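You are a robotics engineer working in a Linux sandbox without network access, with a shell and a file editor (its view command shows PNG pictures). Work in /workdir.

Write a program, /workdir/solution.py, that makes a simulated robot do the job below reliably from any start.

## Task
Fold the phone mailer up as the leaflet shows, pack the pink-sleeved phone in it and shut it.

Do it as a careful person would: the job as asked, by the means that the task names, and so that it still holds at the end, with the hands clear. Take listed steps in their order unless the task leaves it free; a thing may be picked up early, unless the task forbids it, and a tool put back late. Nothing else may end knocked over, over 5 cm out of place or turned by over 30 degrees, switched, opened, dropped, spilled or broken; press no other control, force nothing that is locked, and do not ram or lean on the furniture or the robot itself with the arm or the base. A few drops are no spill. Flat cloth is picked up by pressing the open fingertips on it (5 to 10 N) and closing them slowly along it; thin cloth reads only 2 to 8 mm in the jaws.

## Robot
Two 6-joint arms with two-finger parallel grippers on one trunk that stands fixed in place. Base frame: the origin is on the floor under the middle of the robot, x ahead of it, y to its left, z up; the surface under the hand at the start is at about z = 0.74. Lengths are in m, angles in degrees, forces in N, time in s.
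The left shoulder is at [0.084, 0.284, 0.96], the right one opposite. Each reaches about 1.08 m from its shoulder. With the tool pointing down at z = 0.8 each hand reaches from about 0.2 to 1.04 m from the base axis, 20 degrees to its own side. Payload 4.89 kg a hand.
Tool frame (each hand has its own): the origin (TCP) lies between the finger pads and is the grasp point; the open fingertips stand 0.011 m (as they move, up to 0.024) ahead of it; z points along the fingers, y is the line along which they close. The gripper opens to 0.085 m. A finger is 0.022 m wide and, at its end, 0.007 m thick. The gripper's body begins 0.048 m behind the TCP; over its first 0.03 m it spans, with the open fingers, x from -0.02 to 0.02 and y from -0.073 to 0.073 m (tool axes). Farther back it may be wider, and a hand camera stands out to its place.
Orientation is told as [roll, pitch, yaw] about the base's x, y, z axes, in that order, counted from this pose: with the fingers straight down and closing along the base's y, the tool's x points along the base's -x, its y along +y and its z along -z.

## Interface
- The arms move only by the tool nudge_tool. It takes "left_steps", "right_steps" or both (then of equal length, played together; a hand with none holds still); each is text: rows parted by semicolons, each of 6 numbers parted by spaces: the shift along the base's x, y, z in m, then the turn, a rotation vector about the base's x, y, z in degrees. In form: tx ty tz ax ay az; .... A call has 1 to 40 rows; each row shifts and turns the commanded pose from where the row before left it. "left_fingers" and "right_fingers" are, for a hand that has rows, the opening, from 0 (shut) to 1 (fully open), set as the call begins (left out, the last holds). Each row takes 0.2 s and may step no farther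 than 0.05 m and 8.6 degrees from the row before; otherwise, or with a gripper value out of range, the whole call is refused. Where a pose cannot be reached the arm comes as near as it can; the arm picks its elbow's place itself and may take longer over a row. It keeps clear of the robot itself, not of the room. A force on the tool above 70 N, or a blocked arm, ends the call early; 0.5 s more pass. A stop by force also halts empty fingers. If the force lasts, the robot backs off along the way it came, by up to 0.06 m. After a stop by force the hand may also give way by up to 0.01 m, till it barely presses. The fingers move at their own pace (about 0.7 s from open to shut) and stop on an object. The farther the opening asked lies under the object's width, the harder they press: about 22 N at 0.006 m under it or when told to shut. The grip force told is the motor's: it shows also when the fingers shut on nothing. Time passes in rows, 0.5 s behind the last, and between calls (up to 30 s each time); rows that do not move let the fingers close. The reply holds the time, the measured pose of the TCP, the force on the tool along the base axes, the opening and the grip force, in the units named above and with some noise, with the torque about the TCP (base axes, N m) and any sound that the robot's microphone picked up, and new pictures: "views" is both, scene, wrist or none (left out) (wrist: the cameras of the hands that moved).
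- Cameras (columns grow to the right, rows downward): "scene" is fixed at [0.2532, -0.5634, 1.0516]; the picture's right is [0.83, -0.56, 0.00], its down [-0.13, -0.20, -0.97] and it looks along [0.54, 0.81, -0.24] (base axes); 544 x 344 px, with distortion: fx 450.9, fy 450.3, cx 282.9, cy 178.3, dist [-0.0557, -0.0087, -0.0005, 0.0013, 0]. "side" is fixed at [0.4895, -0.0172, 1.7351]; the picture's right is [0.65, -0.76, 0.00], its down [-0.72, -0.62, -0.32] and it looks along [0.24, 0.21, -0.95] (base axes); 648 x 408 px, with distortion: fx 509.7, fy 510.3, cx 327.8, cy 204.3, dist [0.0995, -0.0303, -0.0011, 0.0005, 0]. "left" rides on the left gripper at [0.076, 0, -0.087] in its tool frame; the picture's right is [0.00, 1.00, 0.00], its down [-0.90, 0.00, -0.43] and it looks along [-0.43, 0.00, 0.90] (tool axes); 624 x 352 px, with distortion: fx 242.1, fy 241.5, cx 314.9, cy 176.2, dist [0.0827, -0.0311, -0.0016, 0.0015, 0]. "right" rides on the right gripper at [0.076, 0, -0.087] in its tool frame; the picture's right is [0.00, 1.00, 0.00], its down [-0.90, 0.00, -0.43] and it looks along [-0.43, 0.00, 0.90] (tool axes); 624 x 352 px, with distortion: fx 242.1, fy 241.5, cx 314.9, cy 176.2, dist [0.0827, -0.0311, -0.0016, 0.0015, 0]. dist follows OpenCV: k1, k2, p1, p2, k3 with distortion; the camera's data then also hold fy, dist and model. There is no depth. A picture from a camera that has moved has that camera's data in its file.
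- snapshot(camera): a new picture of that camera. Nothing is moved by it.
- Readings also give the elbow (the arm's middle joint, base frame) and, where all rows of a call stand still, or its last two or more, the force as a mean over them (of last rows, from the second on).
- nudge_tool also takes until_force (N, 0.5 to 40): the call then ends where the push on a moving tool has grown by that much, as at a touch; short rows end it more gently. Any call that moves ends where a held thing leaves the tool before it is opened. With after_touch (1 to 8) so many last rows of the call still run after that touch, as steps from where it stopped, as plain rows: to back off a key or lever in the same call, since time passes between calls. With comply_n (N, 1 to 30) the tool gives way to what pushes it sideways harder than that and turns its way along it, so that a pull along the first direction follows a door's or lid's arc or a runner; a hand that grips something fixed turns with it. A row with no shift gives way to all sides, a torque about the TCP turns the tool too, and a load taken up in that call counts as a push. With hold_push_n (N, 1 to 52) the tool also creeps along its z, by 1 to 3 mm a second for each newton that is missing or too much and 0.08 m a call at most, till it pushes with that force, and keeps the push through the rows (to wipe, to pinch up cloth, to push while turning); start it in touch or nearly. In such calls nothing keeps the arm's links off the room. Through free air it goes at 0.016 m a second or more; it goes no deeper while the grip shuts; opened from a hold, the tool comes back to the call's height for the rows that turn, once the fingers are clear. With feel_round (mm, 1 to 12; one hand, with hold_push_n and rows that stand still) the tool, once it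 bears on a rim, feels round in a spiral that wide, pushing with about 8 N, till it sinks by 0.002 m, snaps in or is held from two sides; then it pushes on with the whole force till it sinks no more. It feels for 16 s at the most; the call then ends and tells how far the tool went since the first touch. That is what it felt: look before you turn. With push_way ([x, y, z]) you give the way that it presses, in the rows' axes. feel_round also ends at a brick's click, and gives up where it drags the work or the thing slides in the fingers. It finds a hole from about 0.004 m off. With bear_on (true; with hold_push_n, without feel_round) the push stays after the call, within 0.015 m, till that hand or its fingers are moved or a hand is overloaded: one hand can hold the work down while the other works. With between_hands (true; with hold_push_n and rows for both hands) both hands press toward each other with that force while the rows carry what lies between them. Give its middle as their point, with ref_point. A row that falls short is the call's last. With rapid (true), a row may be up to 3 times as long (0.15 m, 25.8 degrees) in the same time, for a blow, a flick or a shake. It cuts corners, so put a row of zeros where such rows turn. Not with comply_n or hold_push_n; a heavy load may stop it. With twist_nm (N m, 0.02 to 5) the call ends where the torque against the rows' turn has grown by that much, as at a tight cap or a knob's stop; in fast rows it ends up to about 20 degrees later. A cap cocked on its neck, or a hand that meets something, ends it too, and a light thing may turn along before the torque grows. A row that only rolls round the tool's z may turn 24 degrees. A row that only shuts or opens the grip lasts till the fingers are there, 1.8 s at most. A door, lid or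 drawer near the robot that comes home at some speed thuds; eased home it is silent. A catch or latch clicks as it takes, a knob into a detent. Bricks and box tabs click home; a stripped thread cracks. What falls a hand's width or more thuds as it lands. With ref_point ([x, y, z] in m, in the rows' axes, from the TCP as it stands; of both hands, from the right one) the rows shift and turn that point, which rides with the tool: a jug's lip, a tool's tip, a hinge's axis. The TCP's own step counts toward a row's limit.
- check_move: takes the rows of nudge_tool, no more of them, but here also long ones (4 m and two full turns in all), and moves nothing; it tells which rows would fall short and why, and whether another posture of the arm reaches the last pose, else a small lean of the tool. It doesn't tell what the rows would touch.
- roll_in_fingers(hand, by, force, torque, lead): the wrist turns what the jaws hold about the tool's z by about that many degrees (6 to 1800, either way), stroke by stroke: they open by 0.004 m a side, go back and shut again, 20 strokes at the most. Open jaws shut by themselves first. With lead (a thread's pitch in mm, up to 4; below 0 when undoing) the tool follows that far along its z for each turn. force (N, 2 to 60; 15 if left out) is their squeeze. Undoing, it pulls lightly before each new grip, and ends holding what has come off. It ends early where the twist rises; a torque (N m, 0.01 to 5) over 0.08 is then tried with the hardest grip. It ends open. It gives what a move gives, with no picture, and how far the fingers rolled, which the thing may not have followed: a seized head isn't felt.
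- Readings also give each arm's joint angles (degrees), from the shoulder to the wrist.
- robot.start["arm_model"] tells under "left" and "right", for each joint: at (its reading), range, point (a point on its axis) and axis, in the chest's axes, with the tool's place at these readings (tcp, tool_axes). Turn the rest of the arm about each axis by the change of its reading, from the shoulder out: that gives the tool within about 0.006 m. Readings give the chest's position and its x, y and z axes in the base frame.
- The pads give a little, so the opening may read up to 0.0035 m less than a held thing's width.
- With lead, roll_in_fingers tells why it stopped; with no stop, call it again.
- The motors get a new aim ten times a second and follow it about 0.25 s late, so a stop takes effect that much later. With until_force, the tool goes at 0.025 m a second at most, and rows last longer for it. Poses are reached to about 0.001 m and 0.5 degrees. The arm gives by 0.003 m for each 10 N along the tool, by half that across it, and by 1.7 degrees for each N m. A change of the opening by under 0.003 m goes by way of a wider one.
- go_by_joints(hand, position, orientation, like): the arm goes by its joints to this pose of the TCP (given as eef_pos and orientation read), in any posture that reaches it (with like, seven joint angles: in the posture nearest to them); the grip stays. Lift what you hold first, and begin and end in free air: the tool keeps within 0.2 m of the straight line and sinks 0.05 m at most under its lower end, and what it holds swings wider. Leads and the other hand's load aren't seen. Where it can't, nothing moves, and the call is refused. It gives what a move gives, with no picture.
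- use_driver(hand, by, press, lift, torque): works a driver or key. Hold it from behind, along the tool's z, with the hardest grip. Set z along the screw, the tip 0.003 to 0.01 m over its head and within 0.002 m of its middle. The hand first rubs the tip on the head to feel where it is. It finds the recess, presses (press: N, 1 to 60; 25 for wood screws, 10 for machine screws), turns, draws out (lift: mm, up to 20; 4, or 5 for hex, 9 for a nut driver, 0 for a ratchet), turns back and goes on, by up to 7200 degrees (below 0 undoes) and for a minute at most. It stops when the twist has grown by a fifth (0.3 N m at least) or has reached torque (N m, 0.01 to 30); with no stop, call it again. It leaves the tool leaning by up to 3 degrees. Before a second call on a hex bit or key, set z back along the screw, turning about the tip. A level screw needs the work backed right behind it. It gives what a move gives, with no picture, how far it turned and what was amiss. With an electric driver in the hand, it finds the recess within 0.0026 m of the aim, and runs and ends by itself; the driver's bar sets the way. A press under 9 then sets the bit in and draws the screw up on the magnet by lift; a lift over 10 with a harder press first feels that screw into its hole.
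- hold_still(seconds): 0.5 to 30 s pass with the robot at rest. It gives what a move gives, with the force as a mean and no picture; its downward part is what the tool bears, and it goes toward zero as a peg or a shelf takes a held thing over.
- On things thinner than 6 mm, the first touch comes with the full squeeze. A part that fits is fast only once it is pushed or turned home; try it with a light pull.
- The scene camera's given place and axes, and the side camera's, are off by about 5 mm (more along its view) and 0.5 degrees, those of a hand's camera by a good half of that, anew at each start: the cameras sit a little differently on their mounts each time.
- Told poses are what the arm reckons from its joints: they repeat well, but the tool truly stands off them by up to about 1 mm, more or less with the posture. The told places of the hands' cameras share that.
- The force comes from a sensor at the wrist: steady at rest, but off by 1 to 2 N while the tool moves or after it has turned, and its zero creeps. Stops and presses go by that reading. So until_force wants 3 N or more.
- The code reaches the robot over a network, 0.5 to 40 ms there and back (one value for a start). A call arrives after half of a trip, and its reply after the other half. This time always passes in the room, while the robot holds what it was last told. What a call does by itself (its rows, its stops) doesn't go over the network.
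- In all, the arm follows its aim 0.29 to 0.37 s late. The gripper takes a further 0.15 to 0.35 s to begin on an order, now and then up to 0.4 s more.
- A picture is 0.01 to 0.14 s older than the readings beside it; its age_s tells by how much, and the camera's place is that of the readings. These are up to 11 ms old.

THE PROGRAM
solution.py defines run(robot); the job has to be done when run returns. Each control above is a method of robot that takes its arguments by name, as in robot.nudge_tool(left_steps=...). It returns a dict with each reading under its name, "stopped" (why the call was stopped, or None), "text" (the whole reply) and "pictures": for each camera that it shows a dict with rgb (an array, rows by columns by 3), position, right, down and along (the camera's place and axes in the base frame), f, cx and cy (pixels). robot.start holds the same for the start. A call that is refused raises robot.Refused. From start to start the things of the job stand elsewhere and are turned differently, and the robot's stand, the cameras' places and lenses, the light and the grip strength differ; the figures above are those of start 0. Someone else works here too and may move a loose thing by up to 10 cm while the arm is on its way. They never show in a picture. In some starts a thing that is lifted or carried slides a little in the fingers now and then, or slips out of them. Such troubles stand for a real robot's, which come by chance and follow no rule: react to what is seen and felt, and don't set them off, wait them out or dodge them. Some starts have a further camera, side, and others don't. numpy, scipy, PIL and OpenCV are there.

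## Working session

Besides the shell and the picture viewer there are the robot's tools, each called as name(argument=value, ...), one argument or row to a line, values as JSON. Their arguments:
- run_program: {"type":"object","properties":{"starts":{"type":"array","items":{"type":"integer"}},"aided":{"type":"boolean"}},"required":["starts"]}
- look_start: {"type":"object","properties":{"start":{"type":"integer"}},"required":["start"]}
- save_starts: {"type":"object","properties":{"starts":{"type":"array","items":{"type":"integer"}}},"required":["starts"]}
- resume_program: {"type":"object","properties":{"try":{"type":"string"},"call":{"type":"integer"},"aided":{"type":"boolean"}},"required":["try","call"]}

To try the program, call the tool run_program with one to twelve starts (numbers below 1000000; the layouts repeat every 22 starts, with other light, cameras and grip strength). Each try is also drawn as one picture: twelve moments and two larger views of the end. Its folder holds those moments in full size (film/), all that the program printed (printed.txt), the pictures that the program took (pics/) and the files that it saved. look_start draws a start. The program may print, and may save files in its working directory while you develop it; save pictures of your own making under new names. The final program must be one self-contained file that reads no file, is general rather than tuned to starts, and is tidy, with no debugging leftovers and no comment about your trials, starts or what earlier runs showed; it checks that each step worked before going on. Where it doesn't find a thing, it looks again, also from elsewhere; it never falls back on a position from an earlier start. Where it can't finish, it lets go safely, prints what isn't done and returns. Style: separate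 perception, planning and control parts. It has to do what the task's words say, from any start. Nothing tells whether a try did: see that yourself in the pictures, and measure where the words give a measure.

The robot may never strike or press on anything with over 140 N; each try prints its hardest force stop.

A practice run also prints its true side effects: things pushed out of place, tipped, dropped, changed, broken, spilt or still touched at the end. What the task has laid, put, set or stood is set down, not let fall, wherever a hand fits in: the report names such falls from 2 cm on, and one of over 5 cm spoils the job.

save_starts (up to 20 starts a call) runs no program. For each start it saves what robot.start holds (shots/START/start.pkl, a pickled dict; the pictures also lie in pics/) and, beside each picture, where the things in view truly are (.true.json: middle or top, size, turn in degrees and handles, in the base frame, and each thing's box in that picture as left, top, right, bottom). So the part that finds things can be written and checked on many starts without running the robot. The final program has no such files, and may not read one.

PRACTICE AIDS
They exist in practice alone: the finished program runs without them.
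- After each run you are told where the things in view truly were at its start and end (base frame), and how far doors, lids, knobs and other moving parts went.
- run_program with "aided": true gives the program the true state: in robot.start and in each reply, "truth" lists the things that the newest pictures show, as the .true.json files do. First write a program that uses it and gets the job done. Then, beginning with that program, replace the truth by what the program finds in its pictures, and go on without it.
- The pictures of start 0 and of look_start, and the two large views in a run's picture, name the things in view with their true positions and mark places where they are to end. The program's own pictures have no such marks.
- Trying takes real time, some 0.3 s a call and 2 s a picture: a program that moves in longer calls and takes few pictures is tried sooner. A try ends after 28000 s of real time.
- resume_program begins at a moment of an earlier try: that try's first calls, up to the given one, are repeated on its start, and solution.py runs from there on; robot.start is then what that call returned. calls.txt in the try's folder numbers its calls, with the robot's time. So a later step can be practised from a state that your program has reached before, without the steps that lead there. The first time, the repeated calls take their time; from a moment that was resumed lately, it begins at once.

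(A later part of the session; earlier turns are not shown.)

run_program(
  starts=[44,45,46,47,70,72,51,54,57,87,55,77],
  aided=true,
)

```text
start 44: the program ran to its end; ended at 890 s after 442 calls; force stops 0; side effects: none; picture: runs/051_start44/film.png
truly, at the start (base frame, m): phone mailer middle [0.734, 0.03, 0.741], turned -112.0 degrees; pink-sleeved phone middle [0.656, 0.398, 0.75], turned -143.0 degrees; phone mailer inside top [0.737, 0.029, 0.743], turned -112.0 degrees; phone mailer right inner wall middle [0.663, -0.145, 0.741], turned to 0.0 degrees (shut 90.0, open 0.0); phone mailer right wall top middle [0.674, -0.118, 0.741], turned to 0.0 degrees (shut 90.0, open 0.0); phone mailer right back ear middle [0.765, -0.118, 0.741], turned to 0.0 degrees (shut 90.0, open 0.0); phone mailer right outer wall middle [0.685, -0.09, 0.741], turned to -0.0 degrees (shut 90.0, open 0.0); phone mailer right lid wing middle [0.851, -0.137, 0.741], turned to 0.0 degrees (shut 90.0, open 0.0); phone mailer right front ear middle [0.609, -0.055, 0.741], turned to -0.0 degrees (shut 90.0, open 0.0); phone mailer back wall middle [0.813, -0.002, 0.741], turned to -0.0 degrees (shut 90.0, open 0.0); phone mailer lid middle [0.891, -0.033, 0.741], turned to -0.0 degrees (shut 90.0, open 0.0); phone mailer left front ear middle [0.702, 0.178, 0.741], turned to -0.0 degrees (shut 90.0, open 0.0); phone mailer front wall middle [0.654, 0.062, 0.741], turned to 0.0 degrees (shut 90.0, open 0.0); phone mailer tuck flap middle [0.965, -0.063, 0.741], turned to -0.0 degrees (shut 90.0, open 0.0); phone mailer left inner wall middle [0.804, 0.206, 0.741], turned to 0.0 degrees (shut 90.0, open 0.0); phone mailer left wall top middle [0.793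, 0.179, 0.741], turned to 0.0 degrees (shut 90.0, open 0.0)
truly, at the end (base frame, m): phone mailer middle [0.674, 0.036, 0.741], turned -94.0 degrees; pink-sleeved phone middle [0.673, 0.037, 0.753], turned 176.0 degrees; phone mailer inside top [0.678, 0.036, 0.743], turned -94.0 degrees; phone mailer left wall top middle [0.681, 0.136, 0.795], turned to 89.0 degrees (shut 90.0, open 0.0); phone mailer tuck flap middle [0.618, 0.04, 0.773], turned to 91.9 degrees (shut 90.0, open 0.0); phone mailer front wall middle [0.615, 0.04, 0.768], turned to 88.7 degrees (shut 90.0, open 0.0); phone mailer left lid wing middle [0.678, 0.125, 0.777], turned to 100.5 degrees (shut 90.0, open 0.0); phone mailer left outer wall middle [0.681, 0.14, 0.768], turned to 89.5 degrees (shut 90.0, open 0.0); phone mailer left inner wall middle [0.681, 0.133, 0.769], turned to 90.2 degrees (shut 90.0, open 0.0); phone mailer right wall top middle [0.668, -0.064, 0.795], turned to 88.0 degrees (shut 90.0, open 0.0); phone mailer lid middle [0.675, 0.036, 0.796], turned to 87.5 degrees (shut 90.0, open 0.0); phone mailer right lid wing middle [0.667, -0.052, 0.777], turned to 100.4 degrees (shut 90.0, open 0.0); phone mailer right outer wall middle [0.668, -0.067, 0.768], turned to 89.5 degrees (shut 90.0, open 0.0); phone mailer right inner wall middle [0.668, -0.06, 0.769], turned to 91.2 degrees (shut 90.0, open 0.0); phone mailer right back ear middle [0.7, -0.066, 0.766], turned to 89.5 degrees (shut 90.0, open 0.0); phone mailer back wall middle [0.733, 0.033, 0.768], turned to 91.4 degrees (shut 90.0, open 0.0)
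truly, parts that move: phone mailer right inner wall turns from 90 (shut) to 0 (open) degrees: 0 at the start, 0 to 103.5 on the way, 91.2 at the end; phone mailer right wall top turns from 90 (shut) to 0 (open) degrees: 0 at the start, 0 to 98.9 on the way, 88 at the end; phone mailer right back ear turns from 90 (shut) to 0 (open) degrees: 0 at the start, -54.2 to 162.1 on the way, 89.5 at the end; phone mailer right outer wall turns from 90 (shut) to 0 (open) degrees: -0 at the start, -0 to 91.1 on the way, 89.5 at the end; phone mailer right lid wing turns from 90 (shut) to 0 (open) degrees: 0 at the start, -0.1 to 172 on the way, 100.4 at the end; phone mailer right front ear turns from 90 (shut) to 0 (open) degrees: -0 at the start, -45.7 to 161 on the way, 89.5 at the end; phone mailer back wall turns from 90 (shut) to 0 (open) degrees: -0 at the start, -0 to 153.3 on the way, 91.4 at the end; phone mailer lid turns from 90 (shut) to 0 (open) degrees: -0 at the start, -48.9 to 87.6 on the way, 87.5 at the end
plan l-1 (665.0 39.7 270.2)
calib [108, 116, 107, 114, 93, 67, 59, 87] z 739.6 r(0.1 -0.2 -0.1 0.4 0.1 0.3) l(-4.9 0.0 -3.5 0.5 -0.3 0.0)
2@10 within reach err(1.8 -0.2 0.2) 
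3@105 back wall err(1.6 0.1 -0.6) BW=88 LBE=-27 L=-25 RBE=-30
4@135 front wall err(1.1 0.2 0.1) FW=90 LFE=-24 RFE=-24
5@166 two ears err(1.3 1.9 0.4) BW=86 LBE=98 LFE=96
7@204 two ears err(1.6 1.8 0.0) RBE=97 RFE=96
   !!263 heard: click, click
8@237 side wall err(1.0 1.7 -0.1) RBE=90 RFE=90 RIW=91 ROW=89 RWT=88
   !!313 heard: click, click
10@274 side wall err(1.6 1.0 0.1) LBE=90 LFE=90 LIW=91 LOW=89 LWT=89
11@323 the lid err(1.4 0.8 0.3) LLW=101 L=-22
13@343 the lid err(-1.2 0.9 -0.5) RLW=101
14@374 tuck flap err(-1.7 0.9 -0.5) BW=84
   phone left True (653.0 397.7 739.6) (-3.0 -0.3 -0.1)
   in box (-0.0 -0.6 3.0) -0.9
15@382 the phone err(-1.8 0.9 -0.5) TF=45
16@404 the lid err(1.9 1.8 0.0) BW=91 L=88 TF=92
DONE t=887

start 45: the program ran to its end; ended at 1051 s after 528 calls; force stops 0; side effects: none; picture: runs/051_start45/film.png
truly, at the start (base frame, m): phone mailer middle [0.759, 0.046, 0.741], turned -129.0 degrees; pink-sleeved phone middle [0.74, 0.314, 0.75], turned 128.0 degrees; phone mailer inside top [0.762, 0.044, 0.743], turned -129.0 degrees; phone mailer right inner wall middle [0.64, -0.101, 0.741], turned to 0.0 degrees (shut 90.0, open 0.0); phone mailer right wall top middle [0.659, -0.078, 0.741], turned to 0.0 degrees (shut 90.0, open 0.0); phone mailer right outer wall middle [0.677, -0.055, 0.741], turned to -0.0 degrees (shut 90.0, open 0.0); phone mailer right back ear middle [0.745, -0.105, 0.741], turned to 0.0 degrees (shut 90.0, open 0.0); phone mailer right front ear middle [0.615, 0.002, 0.741], turned to -0.0 degrees (shut 90.0, open 0.0); phone mailer right lid wing middle [0.822, -0.148, 0.741], turned to 0.0 degrees (shut 90.0, open 0.0); phone mailer left front ear middle [0.773, 0.197, 0.741],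 turned to -0.0 degrees (shut 90.0, open 0.0); phone mailer back wall middle [0.826, -0.008, 0.741], turned to -0.0 degrees (shut 90.0, open 0.0); phone mailer front wall middle [0.693, 0.1, 0.741], turned to 0.0 degrees (shut 90.0, open 0.0); phone mailer lid middle [0.891, -0.061, 0.741], turned to -0.0 degrees (shut 90.0, open 0.0); phone mailer left inner wall middle [0.879, 0.193, 0.741], turned to 0.0 degrees (shut 90.0, open 0.0); phone mailer left wall top middle [0.86, 0.17, 0.741], turned to 0.0 degrees (shut 90.0, open 0.0); phone mailer left outer wall middle [0.841, 0.147, 0.741], turned to -0.0 degrees (shut 90.0, open 0.0)
truly, at the end (base frame, m): phone mailer middle [0.656, -0.04, 0.741], turned -83.0 degrees; phone mailer right front ear middle [0.634, -0.143, 0.767], turned to 89.8 degrees (shut 90.0, open 0.0); phone mailer front wall middle [0.596, -0.047, 0.768], turned to 88.5 degrees (shut 90.0, open 0.0); phone mailer right wall top middle [0.667, -0.139, 0.795], turned to 89.2 degrees (shut 90.0, open 0.0); phone mailer tuck flap middle [0.599, -0.047, 0.767], turned to 88.8 degrees (shut 90.0, open 0.0); phone mailer left front ear middle [0.61, 0.056, 0.767], turned to 89.5 degrees (shut 90.0, open 0.0); phone mailer left wall top middle [0.644, 0.06, 0.795], turned to 86.0 degrees (shut 90.0, open 0.0); phone mailer right lid wing middle [0.665, -0.128, 0.773], turned to 100.3 degrees (shut 90.0, open 0.0); phone mailer right outer wall middle [0.668, -0.143, 0.768], turned to 89.5 degrees (shut 90.0, open 0.0); phone mailer right inner wall middle [0.667, -0.136, 0.769], turned to 90.0 degrees (shut 90.0, open 0.0); phone mailer lid middle [0.656, -0.04, 0.792], turned to 90.7 degrees (shut 90.0, open 0.0); phone mailer left outer wall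 middle [0.643, 0.063, 0.768], turned to 89.5 degrees (shut 90.0, open 0.0); phone mailer left inner wall middle [0.644, 0.056, 0.769], turned to 93.3 degrees (shut 90.0, open 0.0); phone mailer left lid wing middle [0.645, 0.048, 0.773], turned to 100.3 degrees (shut 90.0, open 0.0); phone mailer back wall middle [0.713, -0.033, 0.768], turned to 91.4 degrees (shut 90.0, open 0.0)
truly, parts that move: phone mailer right inner wall turns from 90 (shut) to 0 (open) degrees: 0 at the start, -0.1 to 108.9 on the way, 90 at the end; phone mailer right wall top turns from 90 (shut) to 0 (open) degrees: 0 at the start, 0 to 98.2 on the way, 89.2 at the end; phone mailer right outer wall turns from 90 (shut) to 0 (open) degrees: -0 at the start, -0 to 90.7 on the way, 89.5 at the end; phone mailer right back ear turns from 90 (shut) to 0 (open) degrees: 0 at the start, -50.1 to 162.5 on the way, 90 at the end; phone mailer right front ear turns from 90 (shut) to 0 (open) degrees: -0 at the start, -43.7 to 160.7 on the way, 89.8 at the end; phone mailer right lid wing turns from 90 (shut) to 0 (open) degrees: 0 at the start, 0 to 172 on the way, 100.3 at the end; phone mailer left front ear turns from 90 (shut) to 0 (open) degrees: -0 at the start, -43.7 to 162.9 on the way, 89.5 at the end; phone mailer back wall turns from 90 (shut) to 0 (open) degrees: -0 at the start, -0 to 153.4 on the way, 91.4 at the end
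plan r+1 (673.2 -43.2 268.9)
calib [93, 69, 82, 102, 95, 85, 111, 112] z 739.6 l(-0.1 -0.7 0.5 0.2 -0.3 0.0) r(1.5 0.3 -0.8 0.5 -0.4 0.0)
2@10 within reach err(1.2 0.1 0.1) 
3@72 back wall err(0.8 -1.2 0.6) BW=88 LBE=-30 L=-25 RBE=-27
4@100 front wall err(0.9 0.6 -0.0) FW=90 LFE=-23 RFE=-23
5@130 two ears err(0.6 1.2 0.1) RBE=97 RFE=95
7@168 two ears err(1.1 1.2 0.4) LBE=98 LFE=97
   !!249 heard: click, click
8@201 side wall err(-0.6 0.3 0.2) BW=87 LBE=90 LFE=90 LIW=93 LOW=90 LWT=86
   !!298 heard: click, click
10@255 side wall err(-0.8 0.5 0.1) RBE=90 RFE=90 RIW=91 ROW=90 RWT=89
11@305 the lid err(-1.4 0.8 0.1) L=-23 RLW=101
13@325 the lid err(1.2 1.8 0.2) LLW=101
14@356 tuck flap err(1.2 1.8 0.2) BW=84
   phone left True (742.0 316.1 739.6) (2.0 2.1 -0.4)
   in box (-0.6 -2.2 3.0) 0.1
15@364 the phone err(1.5 1.6 0.2) TF=45
   track420 l 24 [5] False err(0.0 4.8 -2.0)
   track424 l 24 [7] False err(0.0 4.8 -2.0)
   track427 l 40 [0] False err(0.0 4.8 -2.0)
   track427 l 128 [0] False err(0.0 4.8 -2.0)
   track460 l 24 [0] False err(-1.6 -7.8 -3.4)
   track464 l 24 [0] False err(-1.6 -7.8 -3.4)
   track467 l 40 [0] False err(-1.6 -7.7 -3.4)
   track467 l 128 [0] False err(-1.6 -7.7 -3.4)
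   track482 l 40 [0] False err(1.6 6.2 -2.2)
   track482 l 128 [0] False err(1.6 6.2 -2.2)
   track489 l 24 [0] False err(-0.4 -6.7 -0.4)
   track492 l 40 [0] False err(-0.4 -6.5 -0.3)
   track492 l 128 [0] False err(-0.4 -6.5 -0.3)
   track525 l 24 [0] False err(0.0 4.2 -6.2)
TROUBLE in step 16 @385 shut the lid call 525 : the lid does not stay shut err(0.0 4.2 -6.2) BW=91 L=91 TF=89

start 46: the program ran to its end; ended at 1018 s after 523 calls; force stops 0; side effects: none; picture: runs/051_start46/film.png
truly, at the start (base frame, m): phone mailer middle [0.763, -0.014, 0.741], turned -110.0 degrees; pink-sleeved phone middle [0.815, 0.348, 0.75], turned 106.0 degrees; phone mailer inside top [0.767, -0.015, 0.743], turned -110.0 degrees; phone mailer right inner wall middle [0.699, -0.192, 0.741], turned to 0.0 degrees (shut 90.0, open 0.0); phone mailer right wall top middle [0.709, -0.164, 0.741], turned to 0.0 degrees (shut 90.0, open 0.0); phone mailer right outer wall middle [0.719, -0.136, 0.741], turned to -0.0 degrees (shut 90.0, open 0.0); phone mailer right front ear middle [0.642, -0.104, 0.741], turned to -0.0 degrees (shut 90.0, open 0.0); phone mailer right back ear middle [0.8, -0.161, 0.741], turned to 0.0 degrees (shut 90.0, open 0.0); phone mailer front wall middle [0.683, 0.015, 0.741], turned to 0.0 degrees (shut 90.0, open 0.0); phone mailer back wall middle [0.844, -0.043, 0.741], turned to -0.0 degrees (shut 90.0, open 0.0); phone mailer right lid wing middle [0.887, -0.177, 0.741], turned to 0.0 degrees (shut 90.0, open 0.0); phone mailer left front ear middle [0.727, 0.133, 0.741], turned to -0.0 degrees (shut 90.0, open 0.0); phone mailer left inner wall middle [0.828, 0.164, 0.741], turned to 0.0 degrees (shut 90.0, open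 0.0); phone mailer left wall top middle [0.818, 0.136, 0.741], turned to 0.0 degrees (shut 90.0, open 0.0); phone mailer lid middle [0.923, -0.071, 0.741], turned to -0.0 degrees (shut 90.0, open 0.0); phone mailer left outer wall middle [0.807, 0.108, 0.741], turned to -0.0 degrees (shut 90.0, open 0.0)
truly, at the end (base frame, m): phone mailer middle [0.655, -0.036, 0.741], turned -81.0 degrees; phone mailer front wall middle [0.597, -0.044, 0.768], turned to 88.8 degrees (shut 90.0, open 0.0); phone mailer tuck flap middle [0.6, -0.044, 0.77], turned to 90.3 degrees (shut 90.0, open 0.0); phone mailer right wall top middle [0.67, -0.135, 0.795], turned to 89.0 degrees (shut 90.0, open 0.0); phone mailer left wall top middle [0.64, 0.064, 0.795], turned to 88.1 degrees (shut 90.0, open 0.0); phone mailer right lid wing middle [0.667, -0.123, 0.775], turned to 100.4 degrees (shut 90.0, open 0.0); phone mailer right outer wall middle [0.671, -0.138, 0.768], turned to 89.5 degrees (shut 90.0, open 0.0); phone mailer right inner wall middle [0.67, -0.131, 0.769], turned to 90.2 degrees (shut 90.0, open 0.0); phone mailer left outer wall middle [0.64, 0.067, 0.768], turned to 89.5 degrees (shut 90.0, open 0.0); phone mailer left lid wing middle [0.641, 0.052, 0.775], turned to 100.3 degrees (shut 90.0, open 0.0); phone mailer left inner wall middle [0.641, 0.06, 0.769], turned to 91.1 degrees (shut 90.0, open 0.0); phone mailer lid middle [0.656, -0.035, 0.794], turned to 89.2 degrees (shut 90.0, open 0.0); phone mailer back wall middle [0.713, -0.027, 0.768], turned to 91.4 degrees (shut 90.0, open 0.0)
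truly, parts that move: phone mailer right inner wall turns from 90 (shut) to 0 (open) degrees: 0 at the start, 0 to 109.3 on the way, 90.2 at the end; phone mailer right wall top turns from 90 (shut) to 0 (open) degrees: 0 at the start, -0.1 to 98.5 on the way, 89 at the end; phone mailer right outer wall turns from 90 (shut) to 0 (open) degrees: -0 at the start, -0.1 to 90.8 on the way, 89.5 at the end; phone mailer right front ear turns from 90 (shut) to 0 (open) degrees: -0 at the start, -48 to 159.4 on the way, 89.8 at the end; phone mailer right back ear turns from 90 (shut) to 0 (open) degrees: 0 at the start, -49 to 162.5 on the way, 90.1 at the end; phone mailer front wall turns from 90 (shut) to 0 (open) degrees: 0 at the start, -1.3 to 151.6 on the way, 88.8 at the end; phone mailer back wall turns from 90 (shut) to 0 (open) degrees: -0 at the start, -0 to 153 on the way, 91.4 at the end; phone mailer right lid wing turns from 90 (shut) to 0 (open) degrees: 0 at the start, 0 to 172 on the way, 100.4 at the end
plan r+1 (675.0 -40.0 270.0)
calib [72, 66, 63, 69, 99, 103, 108, 110] z 739.3 l(1.5 -1.4 -0.4 0.4 -0.1 0.3) r(3.7 -3.3 1.9 0.1 0.3 -0.2)
2@11 within reach err(1.9 -0.3 0.1) 
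3@86 back wall err(1.9 -0.2 0.8) BW=88 LBE=-29 L=-24 RBE=-26
4@116 front wall err(2.0 0.7 0.1) FW=91 LFE=-26 RFE=-26
5@146 two ears err(1.9 2.0 -0.1) RBE=96 RFE=95
7@184 two ears err(1.1 1.2 0.2) BW=86 LBE=98 LFE=97
   !!245 heard: click, click
8@217 side wall err(0.5 0.2 0.3) LBE=90 LFE=90 LIW=91 LOW=90 LWT=88
   !!305 heard: click, click
10@259 side wall err(0.7 1.4 0.0) RBE=90 RFE=90 RIW=91 ROW=90 RWT=89
11@308 the lid err(0.7 1.5 -0.1) BW=87 L=-22 RLW=101
   track332 l 24 [10] False err(0.7 1.0 -0.3)
   track344 l 12 [0] False err(0.3 1.4 0.3)
13@328 the lid err(1.2 0.6 -0.3) LLW=101
14@377 tuck flap err(1.7 0.6 -0.4) BW=84 L=-21
   phone left True (818.3 347.9 739.3) (3.3 -0.1 0.4)
   in box (0.3 -2.5 3.0) 1.4
15@385 the phone err(1.6 0.8 -0.2) TF=45
   track440 l 24 [0] False err(0.4 4.3 -1.5)
   track444 l 24 [0] False err(0.4 4.3 -1.5)
   track447 l 40 [0] False err(0.4 4.3 -1.5)
   track447 l 128 [0] False err(0.4 4.3 -1.5)
   track480 l 24 [0] False err(0.5 -8.0 -2.9)
   track484 l 24 [0] False err(0.5 -8.0 -2.9)
   track487 l 40 [0] False err(0.5 -7.9 -2.8)
   track487 l 128 [0] False err(0.5 -7.9 -2.8)
   track520 l 24 [0] False err(1.2 5.1 -7.6)
TROUBLE in step 16 @406 shut the lid call 520 : the lid does not stay shut err(1.2 5.1 -7.6) BW=91 FW=89 L=89 TF=90

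start 47: the program ran to its end; ended at 870 s after 438 calls; force stops 0; side effects: none; picture: runs/051_start47/film.png
truly, at the start (base frame, m): phone mailer middle [0.745, -0.055, 0.741], turned -77.0 degrees; pink-sleeved phone middle [0.694, 0.408, 0.75], turned 115.0 degrees; phone mailer inside top [0.749, -0.054, 0.743], turned -77.0 degrees; phone mailer left inner wall middle [0.703, 0.129, 0.741], turned to 0.0 degrees (shut 90.0, open 0.0); phone mailer left wall top middle [0.709, 0.101, 0.741], turned to 0.0 degrees (shut 90.0, open 0.0); phone mailer left front ear middle [0.635, 0.049, 0.741], turned to -0.0 degrees (shut 90.0, open 0.0); phone mailer left outer wall middle [0.716, 0.072, 0.741], turned to -0.0 degrees (shut 90.0, open 0.0); phone mailer front wall middle [0.662, -0.074, 0.741], turned to 0.0 degrees (shut 90.0, open 0.0); phone mailer right front ear middle [0.691, -0.197, 0.741], turned to -0.0 degrees (shut 90.0, open 0.0); phone mailer left back ear middle [0.799, 0.086, 0.741], turned to 0.0 degrees (shut 90.0, open 0.0); phone mailer right outer wall middle [0.774, -0.182, 0.741], turned to -0.0 degrees (shut 90.0, open 0.0); phone mailer right wall top middle [0.781, -0.211, 0.741], turned to 0.0 degrees (shut 90.0, open 0.0); phone mailer right inner wall middle [0.788, -0.239, 0.741], turned to 0.0 degrees (shut 90.0, open 0.0)
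truly, at the end (base frame, m): phone mailer middle [0.655, -0.084, 0.741], turned -81.0 degrees; pink-sleeved phone middle [0.653, -0.088, 0.753], turned -171.0 degrees; phone mailer tuck flap middle [0.599, -0.092, 0.772], turned to 91.2 degrees (shut 90.0, open 0.0); phone mailer front wall middle [0.596, -0.093, 0.768], turned to 88.9 degrees (shut 90.0, open 0.0); phone mailer right wall top middle [0.67, -0.183, 0.795], turned to 88.0 degrees (shut 90.0, open 0.0); phone mailer right lid wing middle [0.667, -0.171, 0.776], turned to 100.6 degrees (shut 90.0, open 0.0); phone mailer lid middle [0.655, -0.084, 0.795], turned to 88.4 degrees (shut 90.0, open 0.0); phone mailer right inner wall middle [0.67, -0.179, 0.769], turned to 91.3 degrees (shut 90.0, open 0.0); phone mailer right outer wall middle [0.671, -0.186, 0.768], turned to 89.5 degrees (shut 90.0, open 0.0); phone mailer left wall top middle [0.64, 0.015, 0.795], turned to 87.4 degrees (shut 90.0, open 0.0); phone mailer left outer wall middle [0.64, 0.019, 0.768], turned to 89.5 degrees (shut 90.0, open 0.0); phone mailer left lid wing middle [0.64, 0.003, 0.776], turned to 100.7 degrees (shut 90.0, open 0.0); phone mailer left back ear middle [0.672, 0.02, 0.766], turned to 89.5 degrees (shut 90.0, open 0.0); phone mailer back wall middle [0.713, -0.075, 0.768], turned to 91.4 degrees (shut 90.0, open 0.0)
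truly, parts that move: phone mailer left inner wall turns from 90 (shut) to 0 (open) degrees: 0 at the start, 0 to 101.8 on the way, 91.8 at the end; phone mailer left wall top turns from 90 (shut) to 0 (open) degrees: 0 at the start, -0.6 to 99.2 on the way, 87.4 at the end; phone mailer left front ear turns from 90 (shut) to 0 (open) degrees: -0 at the start, -46.5 to 160.5 on the way, 89.5 at the end; phone mailer left outer wall turns from 90 (shut) to 0 (open) degrees: -0 at the start, -0.1 to 90.8 on the way, 89.5 at the end; phone mailer front wall turns from 90 (shut) to 0 (open) degrees: 0 at the start, 0 to 151.2 on the way, 88.9 at the end; phone mailer right front ear turns from 90 (shut) to 0 (open) degrees: -0 at the start, -46.5 to 159.4 on the way, 89.5 at the end; phone mailer left back ear turns from 90 (shut) to 0 (open) degrees: 0 at the start, -50 to 165.3 on the way, 89.5 at the end; phone mailer right outer wall turns from 90 (shut) to 0 (open) degrees: -0 at the start, -0.1 to 90.9 on the way, 89.5 at the end
plan l-1 (655.9 -84.7 279.8)
calib [109, 114, 115, 120, 96, 74, 99, 81] z 739.6 r(0.4 -1.6 -1.7 0.6 -0.0 0.1) l(-1.3 -0.6 -1.2 -0.1 0.1 -0.0)
2@11 within reach err(1.3 0.4 0.3) 
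3@98 back wall err(1.5 0.6 -0.4) BW=88 LBE=-27 L=-25 RBE=-30
4@127 front wall err(0.1 1.4 0.1) FW=90 LFE=-25 RFE=-25
5@157 two ears err(1.0 1.1 -0.2) LBE=99 LFE=95
7@195 two ears err(0.7 1.9 -0.2) RBE=97 RFE=94
   !!256 heard: click, click
8@227 side wall err(0.3 1.7 0.3) RBE=90 RFE=90 RIW=91 ROW=90 RWT=88
   !!315 heard: click, click
10@266 side wall err(1.4 0.6 0.2) LBE=90 LFE=90 LIW=92 LOW=90 LWT=87
11@319 the lid err(1.6 0.3 0.5) LLW=101
13@339 the lid err(-0.4 1.9 0.0) RLW=101
14@370 tuck flap err(-0.5 1.1 -0.1) BW=84 L=-22
   phone left True (698.3 409.1 739.6) (4.3 1.1 -0.3)
   in box (2.6 -2.3 3.0) 0.2
15@378 the phone err(-0.4 1.9 0.1) TF=45
16@400 the lid err(0.7 1.4 -0.1) BW=91 L=88 TF=91
DONE t=866

start 70: the program ran to its end; ended at 1102 s after 501 calls; force stops 0; side effects: none; picture: runs/051_start70/film.png
truly, at the start (base frame, m): phone mailer middle [0.607, 0.386, 0.741], turned -50.0 degrees; pink-sleeved phone middle [0.325, 0.658, 0.75], turned -106.0 degrees; phone mailer inside top [0.61, 0.388, 0.743], turned -50.0 degrees; phone mailer right front ear middle [0.625, 0.235, 0.741], turned to -0.0 degrees (shut 90.0, open 0.0); phone mailer right inner wall middle [0.73, 0.242, 0.741], turned to 0.0 degrees (shut 90.0, open 0.0); phone mailer right wall top middle [0.711, 0.264, 0.741], turned to 0.0 degrees (shut 90.0, open 0.0); phone mailer right outer wall middle [0.692, 0.287, 0.741], turned to -0.0 degrees (shut 90.0, open 0.0); phone mailer front wall middle [0.542, 0.33, 0.741], turned to 0.0 degrees (shut 90.0, open 0.0); phone mailer right back ear middle [0.753, 0.345, 0.741], turned to 0.0 degrees (shut 90.0, open 0.0); phone mailer left front ear middle [0.462, 0.427, 0.741], turned to -0.0 degrees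 (shut 90.0, open 0.0); phone mailer back wall middle [0.672, 0.441, 0.741], turned to -0.0 degrees (shut 90.0, open 0.0)
truly, at the end (base frame, m): phone mailer middle [0.651, 0.348, 0.741], turned 61.0 degrees; phone mailer back wall middle [0.6, 0.377, 0.768], turned to 91.4 degrees (shut 90.0, open 0.0); phone mailer left wall top middle [0.603, 0.261, 0.795], turned to 88.8 degrees (shut 90.0, open 0.0); phone mailer lid middle [0.651, 0.348, 0.794], turned to 89.1 degrees (shut 90.0, open 0.0); phone mailer left inner wall middle [0.604, 0.264, 0.769], turned to 90.5 degrees (shut 90.0, open 0.0); phone mailer left outer wall middle [0.601, 0.258, 0.768], turned to 89.5 degrees (shut 90.0, open 0.0); phone mailer left front ear middle [0.632, 0.244, 0.768], turned to 89.5 degrees (shut 90.0, open 0.0); phone mailer right wall top middle [0.7, 0.436, 0.795], turned to 89.4 degrees (shut 90.0, open 0.0); phone mailer right lid wing middle [0.695, 0.425, 0.775], turned to 100.3 degrees (shut 90.0, open 0.0); phone mailer tuck flap middle [0.701, 0.321, 0.77], turned to 90.4 degrees (shut 90.0, open 0.0); phone mailer right inner wall middle [0.698, 0.433, 0.769], turned to 89.8 degrees (shut 90.0, open 0.0); phone mailer front wall middle [0.704, 0.319, 0.768], turned to 88.3 degrees (shut 90.0, open 0.0); phone mailer right outer wall middle [0.701, 0.439, 0.768], turned to 89.5 degrees (shut 90.0, open 0.0); phone mailer right front ear middle [0.729, 0.419, 0.768], turned to 89.5 degrees (shut 90.0, open 0.0)
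truly, parts that move: phone mailer right front ear turns from 90 (shut) to 0 (open) degrees: -0 at the start, -44.2 to 159.4 on the way, 89.5 at the end; phone mailer right inner wall turns from 90 (shut) to 0 (open) degrees: 0 at the start, 0 to 100.8 on the way, 89.8 at the end; phone mailer right wall top turns from 90 (shut) to 0 (open) degrees: 0 at the start, 0 to 98.7 on the way, 89.4 at the end; phone mailer right outer wall turns from 90 (shut) to 0 (open) degrees: -0 at the start, -0.1 to 90.9 on the way, 89.5 at the end; phone mailer front wall turns from 90 (shut) to 0 (open) degrees: 0 at the start, 0 to 150.6 on the way, 88.3 at the end; phone mailer right back ear turns from 90 (shut) to 0 (open) degrees: 0 at the start, -56.5 to 166.9 on the way, 89.5 at the end; phone mailer left front ear turns from 90 (shut) to 0 (open) degrees: -0 at the start, -44.2 to 163.1 on the way, 89.5 at the end; phone mailer back wall turns from 90 (shut) to 0 (open) degrees: -0 at the start, -0 to 154 on the way, 91.4 at the end
plan l-1 (672.1 344.8 264.9) l+1 (633.2 341.4 74.9) l-1 (626.1 334.3 284.9) l+1 (626.1 334.3 44.9) l+1 (640.3 348.4 64.9)
   track20 l 40 [5] False err(49.9 38.0 -36.1)
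calib [102, 105, 82, 123] z 739.2 l(-0.8 -1.0 -6.1 0.4 0.2 -0.2)
2@10 within reach err(0.5 0.0 -0.2) 
3@51 back wall err(0.2 -0.8 -0.7) BW=89 LBE=-28 L=-26 RBE=-31
4@81 front wall err(-0.6 1.1 -0.2) FW=90 LFE=-23 RFE=-23
5@111 two ears err(0.5 1.6 -0.2) LBE=98 LFE=96
7@160 two ears err(-1.2 2.7 0.1) RBE=100 RFE=94
   !!219 heard: click, click
8@193 side wall err(-3.0 3.1 -0.2) RBE=90 RFE=90 RIW=90 ROW=90 RWT=90
   !!290 heard: click, click
10@243 side wall err(-0.2 0.2 -0.3) LBE=90 LFE=90 LIW=91 LOW=90 LWT=88
11@293 the lid err(0.3 -0.1 -0.2) LLW=100 L=-22
13@324 the lid err(-1.2 1.7 -0.6) RLW=101
14@355 tuck flap err(-1.7 1.6 -0.5) BW=85
   phone left True (322.2 658.5 739.2) (-2.8 0.5 0.1)
   in box (0.7 -0.0 3.0) -0.3
15@363 the phone err(-0.2 2.6 -0.3) L=-24 TF=45
TROUBLE in step 16 @395 shut the lid call 498 : the lid does not stay shut err(-0.6 2.5 -0.4) BW=91 FW=88 L=89 TF=90

start 72: the program ran to its end; ended at 1060 s after 519 calls; force stops 0; side effects: none; picture: runs/051_start72/film.png
truly, at the start (base frame, m): phone mailer middle [0.436, -0.632, 0.741], turned -109.0 degrees; pink-sleeved phone middle [0.694, -0.31, 0.75], turned -59.0 degrees; phone mailer inside top [0.439, -0.633, 0.743], turned -109.0 degrees; phone mailer left outer wall middle [0.478, -0.509, 0.741], turned to -0.0 degrees (shut 90.0, open 0.0); phone mailer left wall top middle [0.488, -0.481, 0.741], turned to 0.0 degrees (shut 90.0, open 0.0); phone mailer left inner wall middle [0.497, -0.453, 0.741], turned to 0.0 degrees (shut 90.0, open 0.0); phone mailer left front ear middle [0.397, -0.485, 0.741], turned to -0.0 degrees (shut 90.0, open 0.0); phone mailer left back ear middle [0.556, -0.54, 0.741], turned to 0.0 degrees (shut 90.0, open 0.0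); phone mailer front wall middle [0.355, -0.604, 0.741], turned to 0.0 degrees (shut 90.0, open 0.0); phone mailer back wall middle [0.517, -0.66, 0.741], turned to -0.0 degrees (shut 90.0, open 0.0); phone mailer left lid wing middle [0.634, -0.582, 0.741], turned to 0.0 degrees (shut 90.0, open 0.0); phone mailer lid middle [0.596, -0.687, 0.741], turned to -0.0 degrees (shut 90.0, open 0.0); phone mailer right outer wall middle [0.393, -0.755, 0.741], turned to -0.0 degrees (shut 90.0, open 0.0); phone mailer right front ear middle [0.315, -0.723, 0.741], turned to -0.0 degrees (shut 90.0, open 0.0); phone mailer right back ear middle [0.474, -0.778, 0.741], turned to 0.0 degrees (shut 90.0, open 0.0); phone mailer right wall top middle [0.383, -0.783, 0.741], turned to 0.0 degrees (shut 90.0, open 0.0)
truly, at the end (base frame, m): phone mailer middle [0.65, -0.412, 0.741], turned -86.0 degrees; pink-sleeved phone middle [0.648, -0.416, 0.753], turned -175.0 degrees; phone mailer inside top [0.654, -0.412, 0.743], turned -86.0 degrees; phone mailer tuck flap middle [0.593, -0.416, 0.773], turned to 91.7 degrees (shut 90.0, open 0.0); phone mailer front wall middle [0.59, -0.416, 0.768], turned to 89.0 degrees (shut 90.0, open 0.0); phone mailer lid middle [0.65, -0.412, 0.795], turned to 87.8 degrees (shut 90.0, open 0.0); phone mailer left wall top middle [0.643, -0.312, 0.795], turned to 88.8 degrees (shut 90.0, open 0.0); phone mailer left front ear middle [0.609, -0.315, 0.767], turned to 89.6 degrees (shut 90.0, open 0.0); phone mailer right wall top middle [0.657, -0.512, 0.795], turned to 89.3 degrees (shut 90.0, open 0.0); phone mailer left lid wing middle [0.642, -0.324, 0.776], turned to 100.5 degrees (shut 90.0, open 0.0); phone mailer right lid wing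 middle [0.654, -0.5, 0.776], turned to 100.6 degrees (shut 90.0, open 0.0); phone mailer left inner wall middle [0.643, -0.316, 0.769], turned to 90.4 degrees (shut 90.0, open 0.0); phone mailer left outer wall middle [0.642, -0.309, 0.768], turned to 89.5 degrees (shut 90.0, open 0.0); phone mailer right inner wall middle [0.656, -0.508, 0.769], turned to 90.0 degrees (shut 90.0, open 0.0); phone mailer right outer wall middle [0.657, -0.515, 0.768], turned to 89.5 degrees (shut 90.0, open 0.0); phone mailer left back ear middle [0.675, -0.31, 0.766], turned to 89.7 degrees (shut 90.0, open 0.0)
truly, parts that move: phone mailer left outer wall turns from 90 (shut) to 0 (open) degrees: -0 at the start, -0 to 90.7 on the way, 89.5 at the end; phone mailer left wall top turns from 90 (shut) to 0 (open) degrees: 0 at the start, 0 to 99.1 on the way, 88.8 at the end; phone mailer left inner wall turns from 90 (shut) to 0 (open) degrees: 0 at the start, 0 to 110.1 on the way, 90.4 at the end; phone mailer left front ear turns from 90 (shut) to 0 (open) degrees: -0 at the start, -38.8 to 162.1 on the way, 89.6 at the end; phone mailer left back ear turns from 90 (shut) to 0 (open) degrees: 0 at the start, -50.5 to 162.4 on the way, 89.7 at the end; phone mailer front wall turns from 90 (shut) to 0 (open) degrees: 0 at the start, 0 to 149.2 on the way, 89 at the end; phone mailer back wall turns from 90 (shut) to 0 (open) degrees: -0 at the start, -0 to 154 on the way, 91.4 at the end; phone mailer left lid wing turns from 90 (shut) to 0 (open) degrees: 0 at the start, -1.6 to 172 on the way, 100.5 at the end
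plan r-1 (511.5 -480.6 115.2) r+1 (550.2 -413.3 265.2) r-1 (550.2 -413.3 115.2) r+1 (550.2 -413.3 275.2) r+1 (652.7 -409.3 275.2)
   phone right True (690.2 -315.1 740.0) (-3.8 -5.1 -0.0)
   track71 r 40 [9] False err(12.8 -51.1 -27.9)
calib [71, 68, 80, 68] z 740.3 r(2.7 0.3 3.3 0.0 -0.1 -0.1)
2@23 within reach err(0.2 0.3 -0.1) 
3@136 back wall err(-0.4 -0.1 -0.0) BW=88 LBE=-27 L=-27 RBE=-31
4@165 front wall err(-0.1 0.2 -0.1) FW=89 LFE=-20 RFE=-20
5@195 two ears err(0.7 0.1 -0.2) BW=86 LBE=96 LFE=96
7@244 two ears err(-1.2 0.6 0.3) RBE=97 RFE=97
   !!312 heard: click, click
8@277 side wall err(-1.2 0.2 0.1) RBE=90 RFE=90 RIW=90 ROW=89 RWT=89
   !!377 heard: click, click
10@329 side wall err(3.5 -0.3 0.1) LBE=90 LFE=90 LIW=90 LOW=89 LWT=89
11@380 the lid err(3.1 -1.5 1.0) BW=90 LLW=101 L=-25
13@411 the lid err(-2.9 0.3 -0.4) L=-27 RLW=101
14@442 tuck flap err(-2.9 0.0 -0.5) BW=86 L=-22
   phone right True (816.5 -134.5 740.3) (-4.5 0.5 0.0)
   in box (2.3 -2.9 3.0) 0.6
15@450 the phone err(-1.1 1.7 0.5) TF=45
16@481 the lid err(-1.7 1.0 0.4) BW=91 L=88 TF=92
DONE t=1056

start 51: the program ran to its end; ended at 885 s after 444 calls; force stops 0; side effects: none; picture: runs/051_start51/film.png
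truly, at the start (base frame, m): phone mailer middle [0.778, 0.25, 0.741], turned 151.0 degrees; pink-sleeved phone middle [0.699, 0.498, 0.75], turned 66.0 degrees; phone mailer inside top [0.776, 0.246, 0.743], turned 151.0 degrees; phone mailer tuck flap middle [0.658, 0.031, 0.741], turned to -0.0 degrees (shut 90.0, open 0.0); phone mailer right lid wing middle [0.598, 0.154, 0.741], turned to 0.0 degrees (shut 90.0, open 0.0); phone mailer right inner wall middle [0.613, 0.341, 0.741], turned to 0.0 degrees (shut 90.0, open 0.0); phone mailer lid middle [0.696, 0.101, 0.741], turned to -0.0 degrees (shut 90.0, open 0.0); phone mailer right wall top middle [0.638, 0.327, 0.741], turned to 0.0 degrees (shut 90.0, open 0.0); phone mailer right outer wall middle [0.665, 0.313, 0.741], turned to -0.0 degrees (shut 90.0, open 0.0); phone mailer right back ear middle [0.627, 0.237, 0.741], turned to 0.0 degrees (shut 90.0, open 0.0); phone mailer right front ear middle [0.709, 0.384, 0.741], turned to -0.0 degrees (shut 90.0, open 0.0); phone mailer back wall middle [0.737, 0.175, 0.741], turned to -0.0 degrees (shut 90.0, open 0.0); phone mailer left lid wing middle [0.793, 0.046, 0.741], turned to 0.0 degrees (shut 90.0, open 0.0); phone mailer left back ear middle [0.848, 0.115, 0.741], turned to 0.0 degrees (shut 90.0, open 0.0); phone mailer front wall middle [0.82, 0.324, 0.741], turned to 0.0 degrees (shut 90.0, open 0.0)
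truly, at the end (base frame, m): phone mailer middle [0.656, 0.089, 0.741], turned -98.0 degrees; phone mailer tuck flap middle [0.6, 0.096, 0.771], turned to 90.9 degrees (shut 90.0, open 0.0); phone mailer front wall middle [0.597, 0.097, 0.768], turned to 88.3 degrees (shut 90.0, open 0.0); phone mailer left front ear middle [0.636, 0.192, 0.767], turned to 89.5 degrees (shut 90.0, open 0.0); phone mailer left wall top middle [0.67, 0.188, 0.795], turned to 88.5 degrees (shut 90.0, open 0.0); phone mailer left lid wing middle [0.667, 0.176, 0.776], turned to 101.1 degrees (shut 90.0, open 0.0); phone mailer lid middle [0.656, 0.089, 0.794], turned to 88.6 degrees (shut 90.0, open 0.0); phone mailer left outer wall middle [0.67, 0.191, 0.768], turned to 89.5 degrees (shut 90.0, open 0.0); phone mailer right front ear middle [0.609, -0.006, 0.767], turned to 89.7 degrees (shut 90.0, open 0.0); phone mailer right wall top middle [0.643, -0.011, 0.795], turned to 88.9 degrees (shut 90.0, open 0.0); phone mailer right outer wall middle [0.642, -0.014, 0.768], turned to 89.5 degrees (shut 90.0, open 0.0); phone mailer right inner wall middle [0.643, -0.007, 0.769], turned to 90.4 degrees (shut 90.0, open 0.0); phone mailer back wall middle [0.714, 0.081, 0.768], turned to 91.4 degrees (shut 90.0, open 0.0)
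truly, parts that move: phone mailer tuck flap turns from 90 (shut) to 0 (open) degrees: -0 at the start, -0 to 111.6 on the way, 90.9 at the end; phone mailer right lid wing turns from 90 (shut) to 0 (open) degrees: 0 at the start, 0 to 171.8 on the way, 100.3 at the end; phone mailer right inner wall turns from 90 (shut) to 0 (open) degrees: 0 at the start, 0 to 98.7 on the way, 90.4 at the end; phone mailer lid turns from 90 (shut) to 0 (open) degrees: -0 at the start, -47.8 to 88.7 on the way, 88.6 at the end; phone mailer right wall top turns from 90 (shut) to 0 (open) degrees: 0 at the start, -0.4 to 98.5 on the way, 88.9 at the end; phone mailer right outer wall turns from 90 (shut) to 0 (open) degrees: -0 at the start, -0.1 to 90.8 on the way, 89.5 at the end; phone mailer right back ear turns from 90 (shut) to 0 (open) degrees: 0 at the start, -49.9 to 163.5 on the way, 89.8 at the end; phone mailer right front ear turns from 90 (shut) to 0 (open) degrees: -0 at the start, -36.8 to 162 on the way, 89.7 at the end
plan r+1 (652.9 90.9 259.6)
   track22 l 40 [10] False err(13.5 57.5 26.6)
calib [101, 83, 109, 105, 107, 109, 102, 105] z 739.4 l(-1.5 -1.3 -4.7 0.3 0.1 -0.0) r(1.8 2.3 -0.4 0.3 0.0 0.0)
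2@10 within reach err(0.6 -1.3 0.4) 
3@109 back wall err(0.1 -2.2 0.5) BW=88 LBE=-30 L=-24 RBE=-27
4@138 front wall err(0.6 -0.6 -0.1) FW=89 LFE=-19 RFE=-19
5@168 two ears err(-0.1 -0.2 -0.3) RBE=98 RFE=96
7@205 two ears err(1.0 -0.3 -0.1) BW=87 LBE=96 LFE=96
   !!273 heard: click, click
8@238 side wall err(-1.0 -0.7 -0.1) LBE=90 LFE=90 LIW=90 LOW=89 LWT=89
   !!317 heard: click, click
10@279 side wall err(-0.4 0.1 -0.4) RBE=90 RFE=90 RIW=91 ROW=89 RWT=89
11@328 the lid err(-0.8 0.0 -0.5) L=-22 RLW=100
13@348 the lid err(1.3 -0.2 -0.2) LLW=101
14@378 tuck flap err(1.6 -0.4 -0.1) BW=84
   phone left True (701.0 495.0 739.4) (2.0 -3.0 0.8)
   in box (0.0 -2.1 3.0) 0.2
15@386 the phone err(1.7 -0.4 -0.1) TF=45
16@407 the lid err(0.4 0.3 0.0) BW=91 L=89 TF=91
DONE t=881

start 54: the program ran to its end; ended at 782 s after 399 calls; force stops 0; side effects: none; picture: runs/051_start54/film.png
truly, at the start (base frame, m): phone mailer middle [0.745, 0.048, 0.741], turned -83.0 degrees; pink-sleeved phone middle [0.76, 0.317, 0.75], turned -111.0 degrees; phone mailer inside top [0.749, 0.048, 0.743], turned -83.0 degrees; phone mailer right front ear middle [0.678, -0.088, 0.741], turned to -0.0 degrees (shut 90.0, open 0.0); phone mailer right inner wall middle [0.769, -0.14, 0.741], turned to 0.0 degrees (shut 90.0, open 0.0); phone mailer right wall top middle [0.765, -0.111, 0.741], turned to 0.0 degrees (shut 90.0, open 0.0); phone mailer right outer wall middle [0.762, -0.081, 0.741], turned to -0.0 degrees (shut 90.0, open 0.0); phone mailer front wall middle [0.661, 0.037, 0.741], turned to 0.0 degrees (shut 90.0, open 0.0); phone mailer right back ear middle [0.845, -0.067, 0.741], turned to 0.0 degrees (shut 90.0, open 0.0); phone mailer back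 wall middle [0.83, 0.059, 0.741], turned to -0.0 degrees (shut 90.0, open 0.0); phone mailer right lid wing middle [0.929, -0.041, 0.741], turned to 0.0 degrees (shut 90.0, open 0.0); phone mailer left inner wall middle [0.722, 0.235, 0.741], turned to 0.0 degrees (shut 90.0, open 0.0); phone mailer left front ear middle [0.646, 0.162, 0.741], turned to -0.0 degrees (shut 90.0, open 0.0); phone mailer left wall top middle [0.725, 0.206, 0.741], turned to 0.0 degrees (shut 90.0, open 0.0); phone mailer left outer wall middle [0.729, 0.177, 0.741], turned to -0.0 degrees (shut 90.0, open 0.0); phone mailer lid middle [0.913, 0.069, 0.741], turned to -0.0 degrees (shut 90.0, open 0.0)
truly, at the end (base frame, m): phone mailer middle [0.684, -0.006, 0.741], turned -93.0 degrees; phone mailer right front ear middle [0.644, -0.104, 0.768], turned to 89.6 degrees (shut 90.0, open 0.0); phone mailer right wall top middle [0.678, -0.106, 0.795], turned to 87.7 degrees (shut 90.0, open 0.0); phone mailer left front ear middle [0.656, 0.096, 0.768], turned to 89.5 degrees (shut 90.0, open 0.0); phone mailer right lid wing middle [0.677, -0.094, 0.775], turned to 100.4 degrees (shut 90.0, open 0.0); phone mailer right outer wall middle [0.677, -0.109, 0.768], turned to 89.5 degrees (shut 90.0, open 0.0); phone mailer left wall top middle [0.69, 0.094, 0.795], turned to 88.3 degrees (shut 90.0, open 0.0); phone mailer right inner wall middle [0.678, -0.102, 0.769], turned to 91.5 degrees (shut 90.0, open 0.0); phone mailer front wall middle [0.624, -0.002, 0.768], turned to 87.5 degrees (shut 90.0, open 0.0); phone mailer tuck flap middle [0.627, -0.003, 0.77], turned to 90.4 degrees (shut 90.0, open 0.0); phone mailer left lid wing middle [0.688, 0.082, 0.775], turned to 100.9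 degrees (shut 90.0, open 0.0); phone mailer left outer wall middle [0.69, 0.097, 0.768], turned to 89.5 degrees (shut 90.0, open 0.0); phone mailer left inner wall middle [0.689, 0.09, 0.769], turned to 90.9 degrees (shut 90.0, open 0.0); phone mailer lid middle [0.684, -0.006, 0.794], turned to 89.0 degrees (shut 90.0, open 0.0)
truly, parts that move: phone mailer right front ear turns from 90 (shut) to 0 (open) degrees: -0 at the start, -37.9 to 161.1 on the way, 89.6 at the end; phone mailer right inner wall turns from 90 (shut) to 0 (open) degrees: 0 at the start, 0 to 108.5 on the way, 91.5 at the end; phone mailer right wall top turns from 90 (shut) to 0 (open) degrees: 0 at the start, 0 to 98.1 on the way, 87.7 at the end; phone mailer right outer wall turns from 90 (shut) to 0 (open) degrees: -0 at the start, -0.1 to 90.8 on the way, 89.5 at the end; phone mailer front wall turns from 90 (shut) to 0 (open) degrees: 0 at the start, 0 to 149 on the way, 87.5 at the end; phone mailer right back ear turns from 90 (shut) to 0 (open) degrees: 0 at the start, -49.4 to 162.2 on the way, 89.6 at the end; phone mailer back wall turns from 90 (shut) to 0 (open) degrees: -0 at the start, -0 to 153.3 on the way, 91.4 at the end; phone mailer right lid wing turns from 90 (shut) to 0 (open) degrees: 0 at the start, 0 to 172 on the way, 100.4 at the end
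plan r+1 (654.7 -9.6 269.7)
calib [85, 66, 62, 88, 102, 101, 101, 79] z 739.7 l(-0.1 -2.1 -2.9 0.6 -0.1 -0.4) r(2.3 0.4 0.9 0.4 0.1 -0.1)
2@10 within reach err(1.6 -0.6 -0.2) 
3@63 back wall err(1.6 -0.7 0.2) BW=88 LBE=-30 L=-24 RBE=-27
4@93 front wall err(2.7 -0.2 -0.6) FW=89 LFE=-19 RFE=-19
5@123 two ears err(1.9 1.5 -0.6) BW=87 RBE=97 RFE=96
7@161 two ears err(0.5 0.7 -0.4) LBE=96 LFE=95
   !!225 heard: click, click
8@194 side wall err(1.5 0.4 -0.5) LBE=90 LFE=90 LIW=91 LOW=89 LWT=88
   !!275 heard: click, click
10@231 side wall err(0.4 0.1 -0.1) RBE=90 RFE=90 RIW=92 ROW=89 RWT=87
11@281 the lid err(-0.3 0.5 0.1) L=-21 RLW=101
13@301 the lid err(1.6 1.1 -0.4) LLW=101
14@332 tuck flap err(1.9 0.7 -0.5) BW=84
   phone left True (755.9 317.9 739.7) (-4.1 0.9 -0.6)
   in box (2.6 -2.1 3.0) 0.2
15@340 the phone err(1.9 0.5 -0.4) TF=44
16@361 the lid err(0.9 1.0 -0.2) BW=91 L=89 TF=90
DONE t=778

start 57: the program ran to its end; ended at 802 s after 409 calls; force stops 0; side effects: none; picture: runs/051_start57/film.png
truly, at the start (base frame, m): phone mailer middle [0.731, -0.047, 0.741], turned -76.0 degrees; pink-sleeved phone middle [0.792, 0.327, 0.75], turned 166.0 degrees; phone mailer inside top [0.735, -0.046, 0.743], turned -76.0 degrees; phone mailer right front ear middle [0.68, -0.189, 0.741], turned to -0.0 degrees (shut 90.0, open 0.0); phone mailer right inner wall middle [0.777, -0.23, 0.741], turned to 0.0 degrees (shut 90.0, open 0.0); phone mailer right wall top middle [0.77, -0.202, 0.741], turned to 0.0 degrees (shut 90.0, open 0.0); phone mailer right outer wall middle [0.763, -0.173, 0.741], turned to -0.0 degrees (shut 90.0, open 0.0); phone mailer front wall middle [0.648, -0.068, 0.741], turned to 0.0 degrees (shut 90.0, open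 0.0); phone mailer right back ear middle [0.843, -0.148, 0.741], turned to 0.0 degrees (shut 90.0, open 0.0); phone mailer left inner wall middle [0.684, 0.137, 0.741], turned to 0.0 degrees (shut 90.0, open 0.0); phone mailer left wall top middle [0.692, 0.108, 0.741], turned to 0.0 degrees (shut 90.0, open 0.0); phone mailer back wall middle [0.814, -0.026, 0.741], turned to -0.0 degrees (shut 90.0, open 0.0); phone mailer left front ear middle [0.618, 0.055, 0.741], turned to -0.0 degrees (shut 90.0, open 0.0); phone mailer right lid wing middle [0.924, -0.113, 0.741], turned to 0.0 degrees (shut 90.0, open 0.0); phone mailer left outer wall middle [0.699, 0.079, 0.741], turned to -0.0 degrees (shut 90.0, open 0.0); phone mailer left back ear middle [0.782, 0.096, 0.741], turned to 0.0 degrees (shut 90.0, open 0.0)
truly, at the end (base frame, m): phone mailer middle [0.664, -0.06, 0.741], turned -89.0 degrees; phone mailer right wall top middle [0.666, -0.16, 0.795], turned to 87.6 degrees (shut 90.0, open 0.0); phone mailer front wall middle [0.604, -0.061, 0.768], turned to 88.9 degrees (shut 90.0, open 0.0); phone mailer tuck flap middle [0.607, -0.061, 0.768], turned to 89.5 degrees (shut 90.0, open 0.0); phone mailer right lid wing middle [0.665, -0.148, 0.774], turned to 100.3 degrees (shut 90.0, open 0.0); phone mailer right outer wall middle [0.666, -0.163, 0.768], turned to 89.5 degrees (shut 90.0, open 0.0); phone mailer right inner wall middle [0.666, -0.156, 0.769], turned to 91.6 degrees (shut 90.0, open 0.0); phone mailer lid middle [0.664, -0.06, 0.793], turned to 90.0 degrees (shut 90.0, open 0.0); phone mailer left front ear middle [0.628, 0.04, 0.767], turned to 89.5 degrees (shut 90.0, open 0.0); phone mailer left wall top middle [0.662, 0.041,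 0.795], turned to 88.2 degrees (shut 90.0, open 0.0); phone mailer left outer wall middle [0.662, 0.044, 0.768], turned to 89.5 degrees (shut 90.0, open 0.0); phone mailer left lid wing middle [0.661, 0.029, 0.774], turned to 100.5 degrees (shut 90.0, open 0.0); phone mailer left inner wall middle [0.662, 0.037, 0.769], turned to 91.0 degrees (shut 90.0, open 0.0); phone mailer back wall middle [0.722, -0.058, 0.768], turned to 91.4 degrees (shut 90.0, open 0.0)
truly, parts that move: phone mailer right front ear turns from 90 (shut) to 0 (open) degrees: -0 at the start, -42.3 to 161 on the way, 89.5 at the end; phone mailer right inner wall turns from 90 (shut) to 0 (open) degrees: 0 at the start, 0 to 100.4 on the way, 91.6 at the end; phone mailer right wall top turns from 90 (shut) to 0 (open) degrees: 0 at the start, 0 to 99.2 on the way, 87.6 at the end; phone mailer right outer wall turns from 90 (shut) to 0 (open) degrees: -0 at the start, -0 to 90.7 on the way, 89.5 at the end; phone mailer front wall turns from 90 (shut) to 0 (open) degrees: 0 at the start, 0 to 150 on the way, 88.9 at the end; phone mailer right back ear turns from 90 (shut) to 0 (open) degrees: 0 at the start, -49.6 to 161.4 on the way, 89.6 at the end; phone mailer left inner wall turns from 90 (shut) to 0 (open) degrees: 0 at the start, 0 to 108.6 on the way, 91 at the end; phone mailer left wall top turns from 90 (shut) to 0 (open) degrees: 0 at the start, -0.3 to 99 on the way, 88.2 at the end
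plan r+1 (662.2 -56.0 270.9)
calib [110, 88, 102, 115, 111, 115, 124, 106] z 739.7 l(-3.7 0.0 0.2 0.5 0.0 -0.1) r(2.8 -3.4 -4.9 0.3 0.5 -0.3)
2@11 within reach err(0.2 -1.0 -0.3) 
3@72 back wall err(-0.3 -0.9 0.2) BW=88 LBE=-30 L=-24 RBE=-27
4@102 front wall err(0.2 0.6 -0.7) FW=90 LFE=-22 RFE=-22
5@132 two ears err(-0.2 1.3 -0.8) RBE=96 RFE=95
7@170 two ears err(1.5 1.0 -0.5) LBE=98 LFE=95
   !!236 heard: click, click
8@203 side wall err(1.7 1.2 -0.1) LBE=90 LFE=90 LIW=91 LOW=90 LWT=88
   !!283 heard: click, click
10@242 side wall err(-1.8 0.7 -0.6) RBE=90 RFE=90 RIW=92 ROW=90 RWT=87
11@293 the lid err(-2.4 0.8 -0.4) L=-22 RLW=100
13@313 the lid err(0.6 0.5 -0.2) LLW=101
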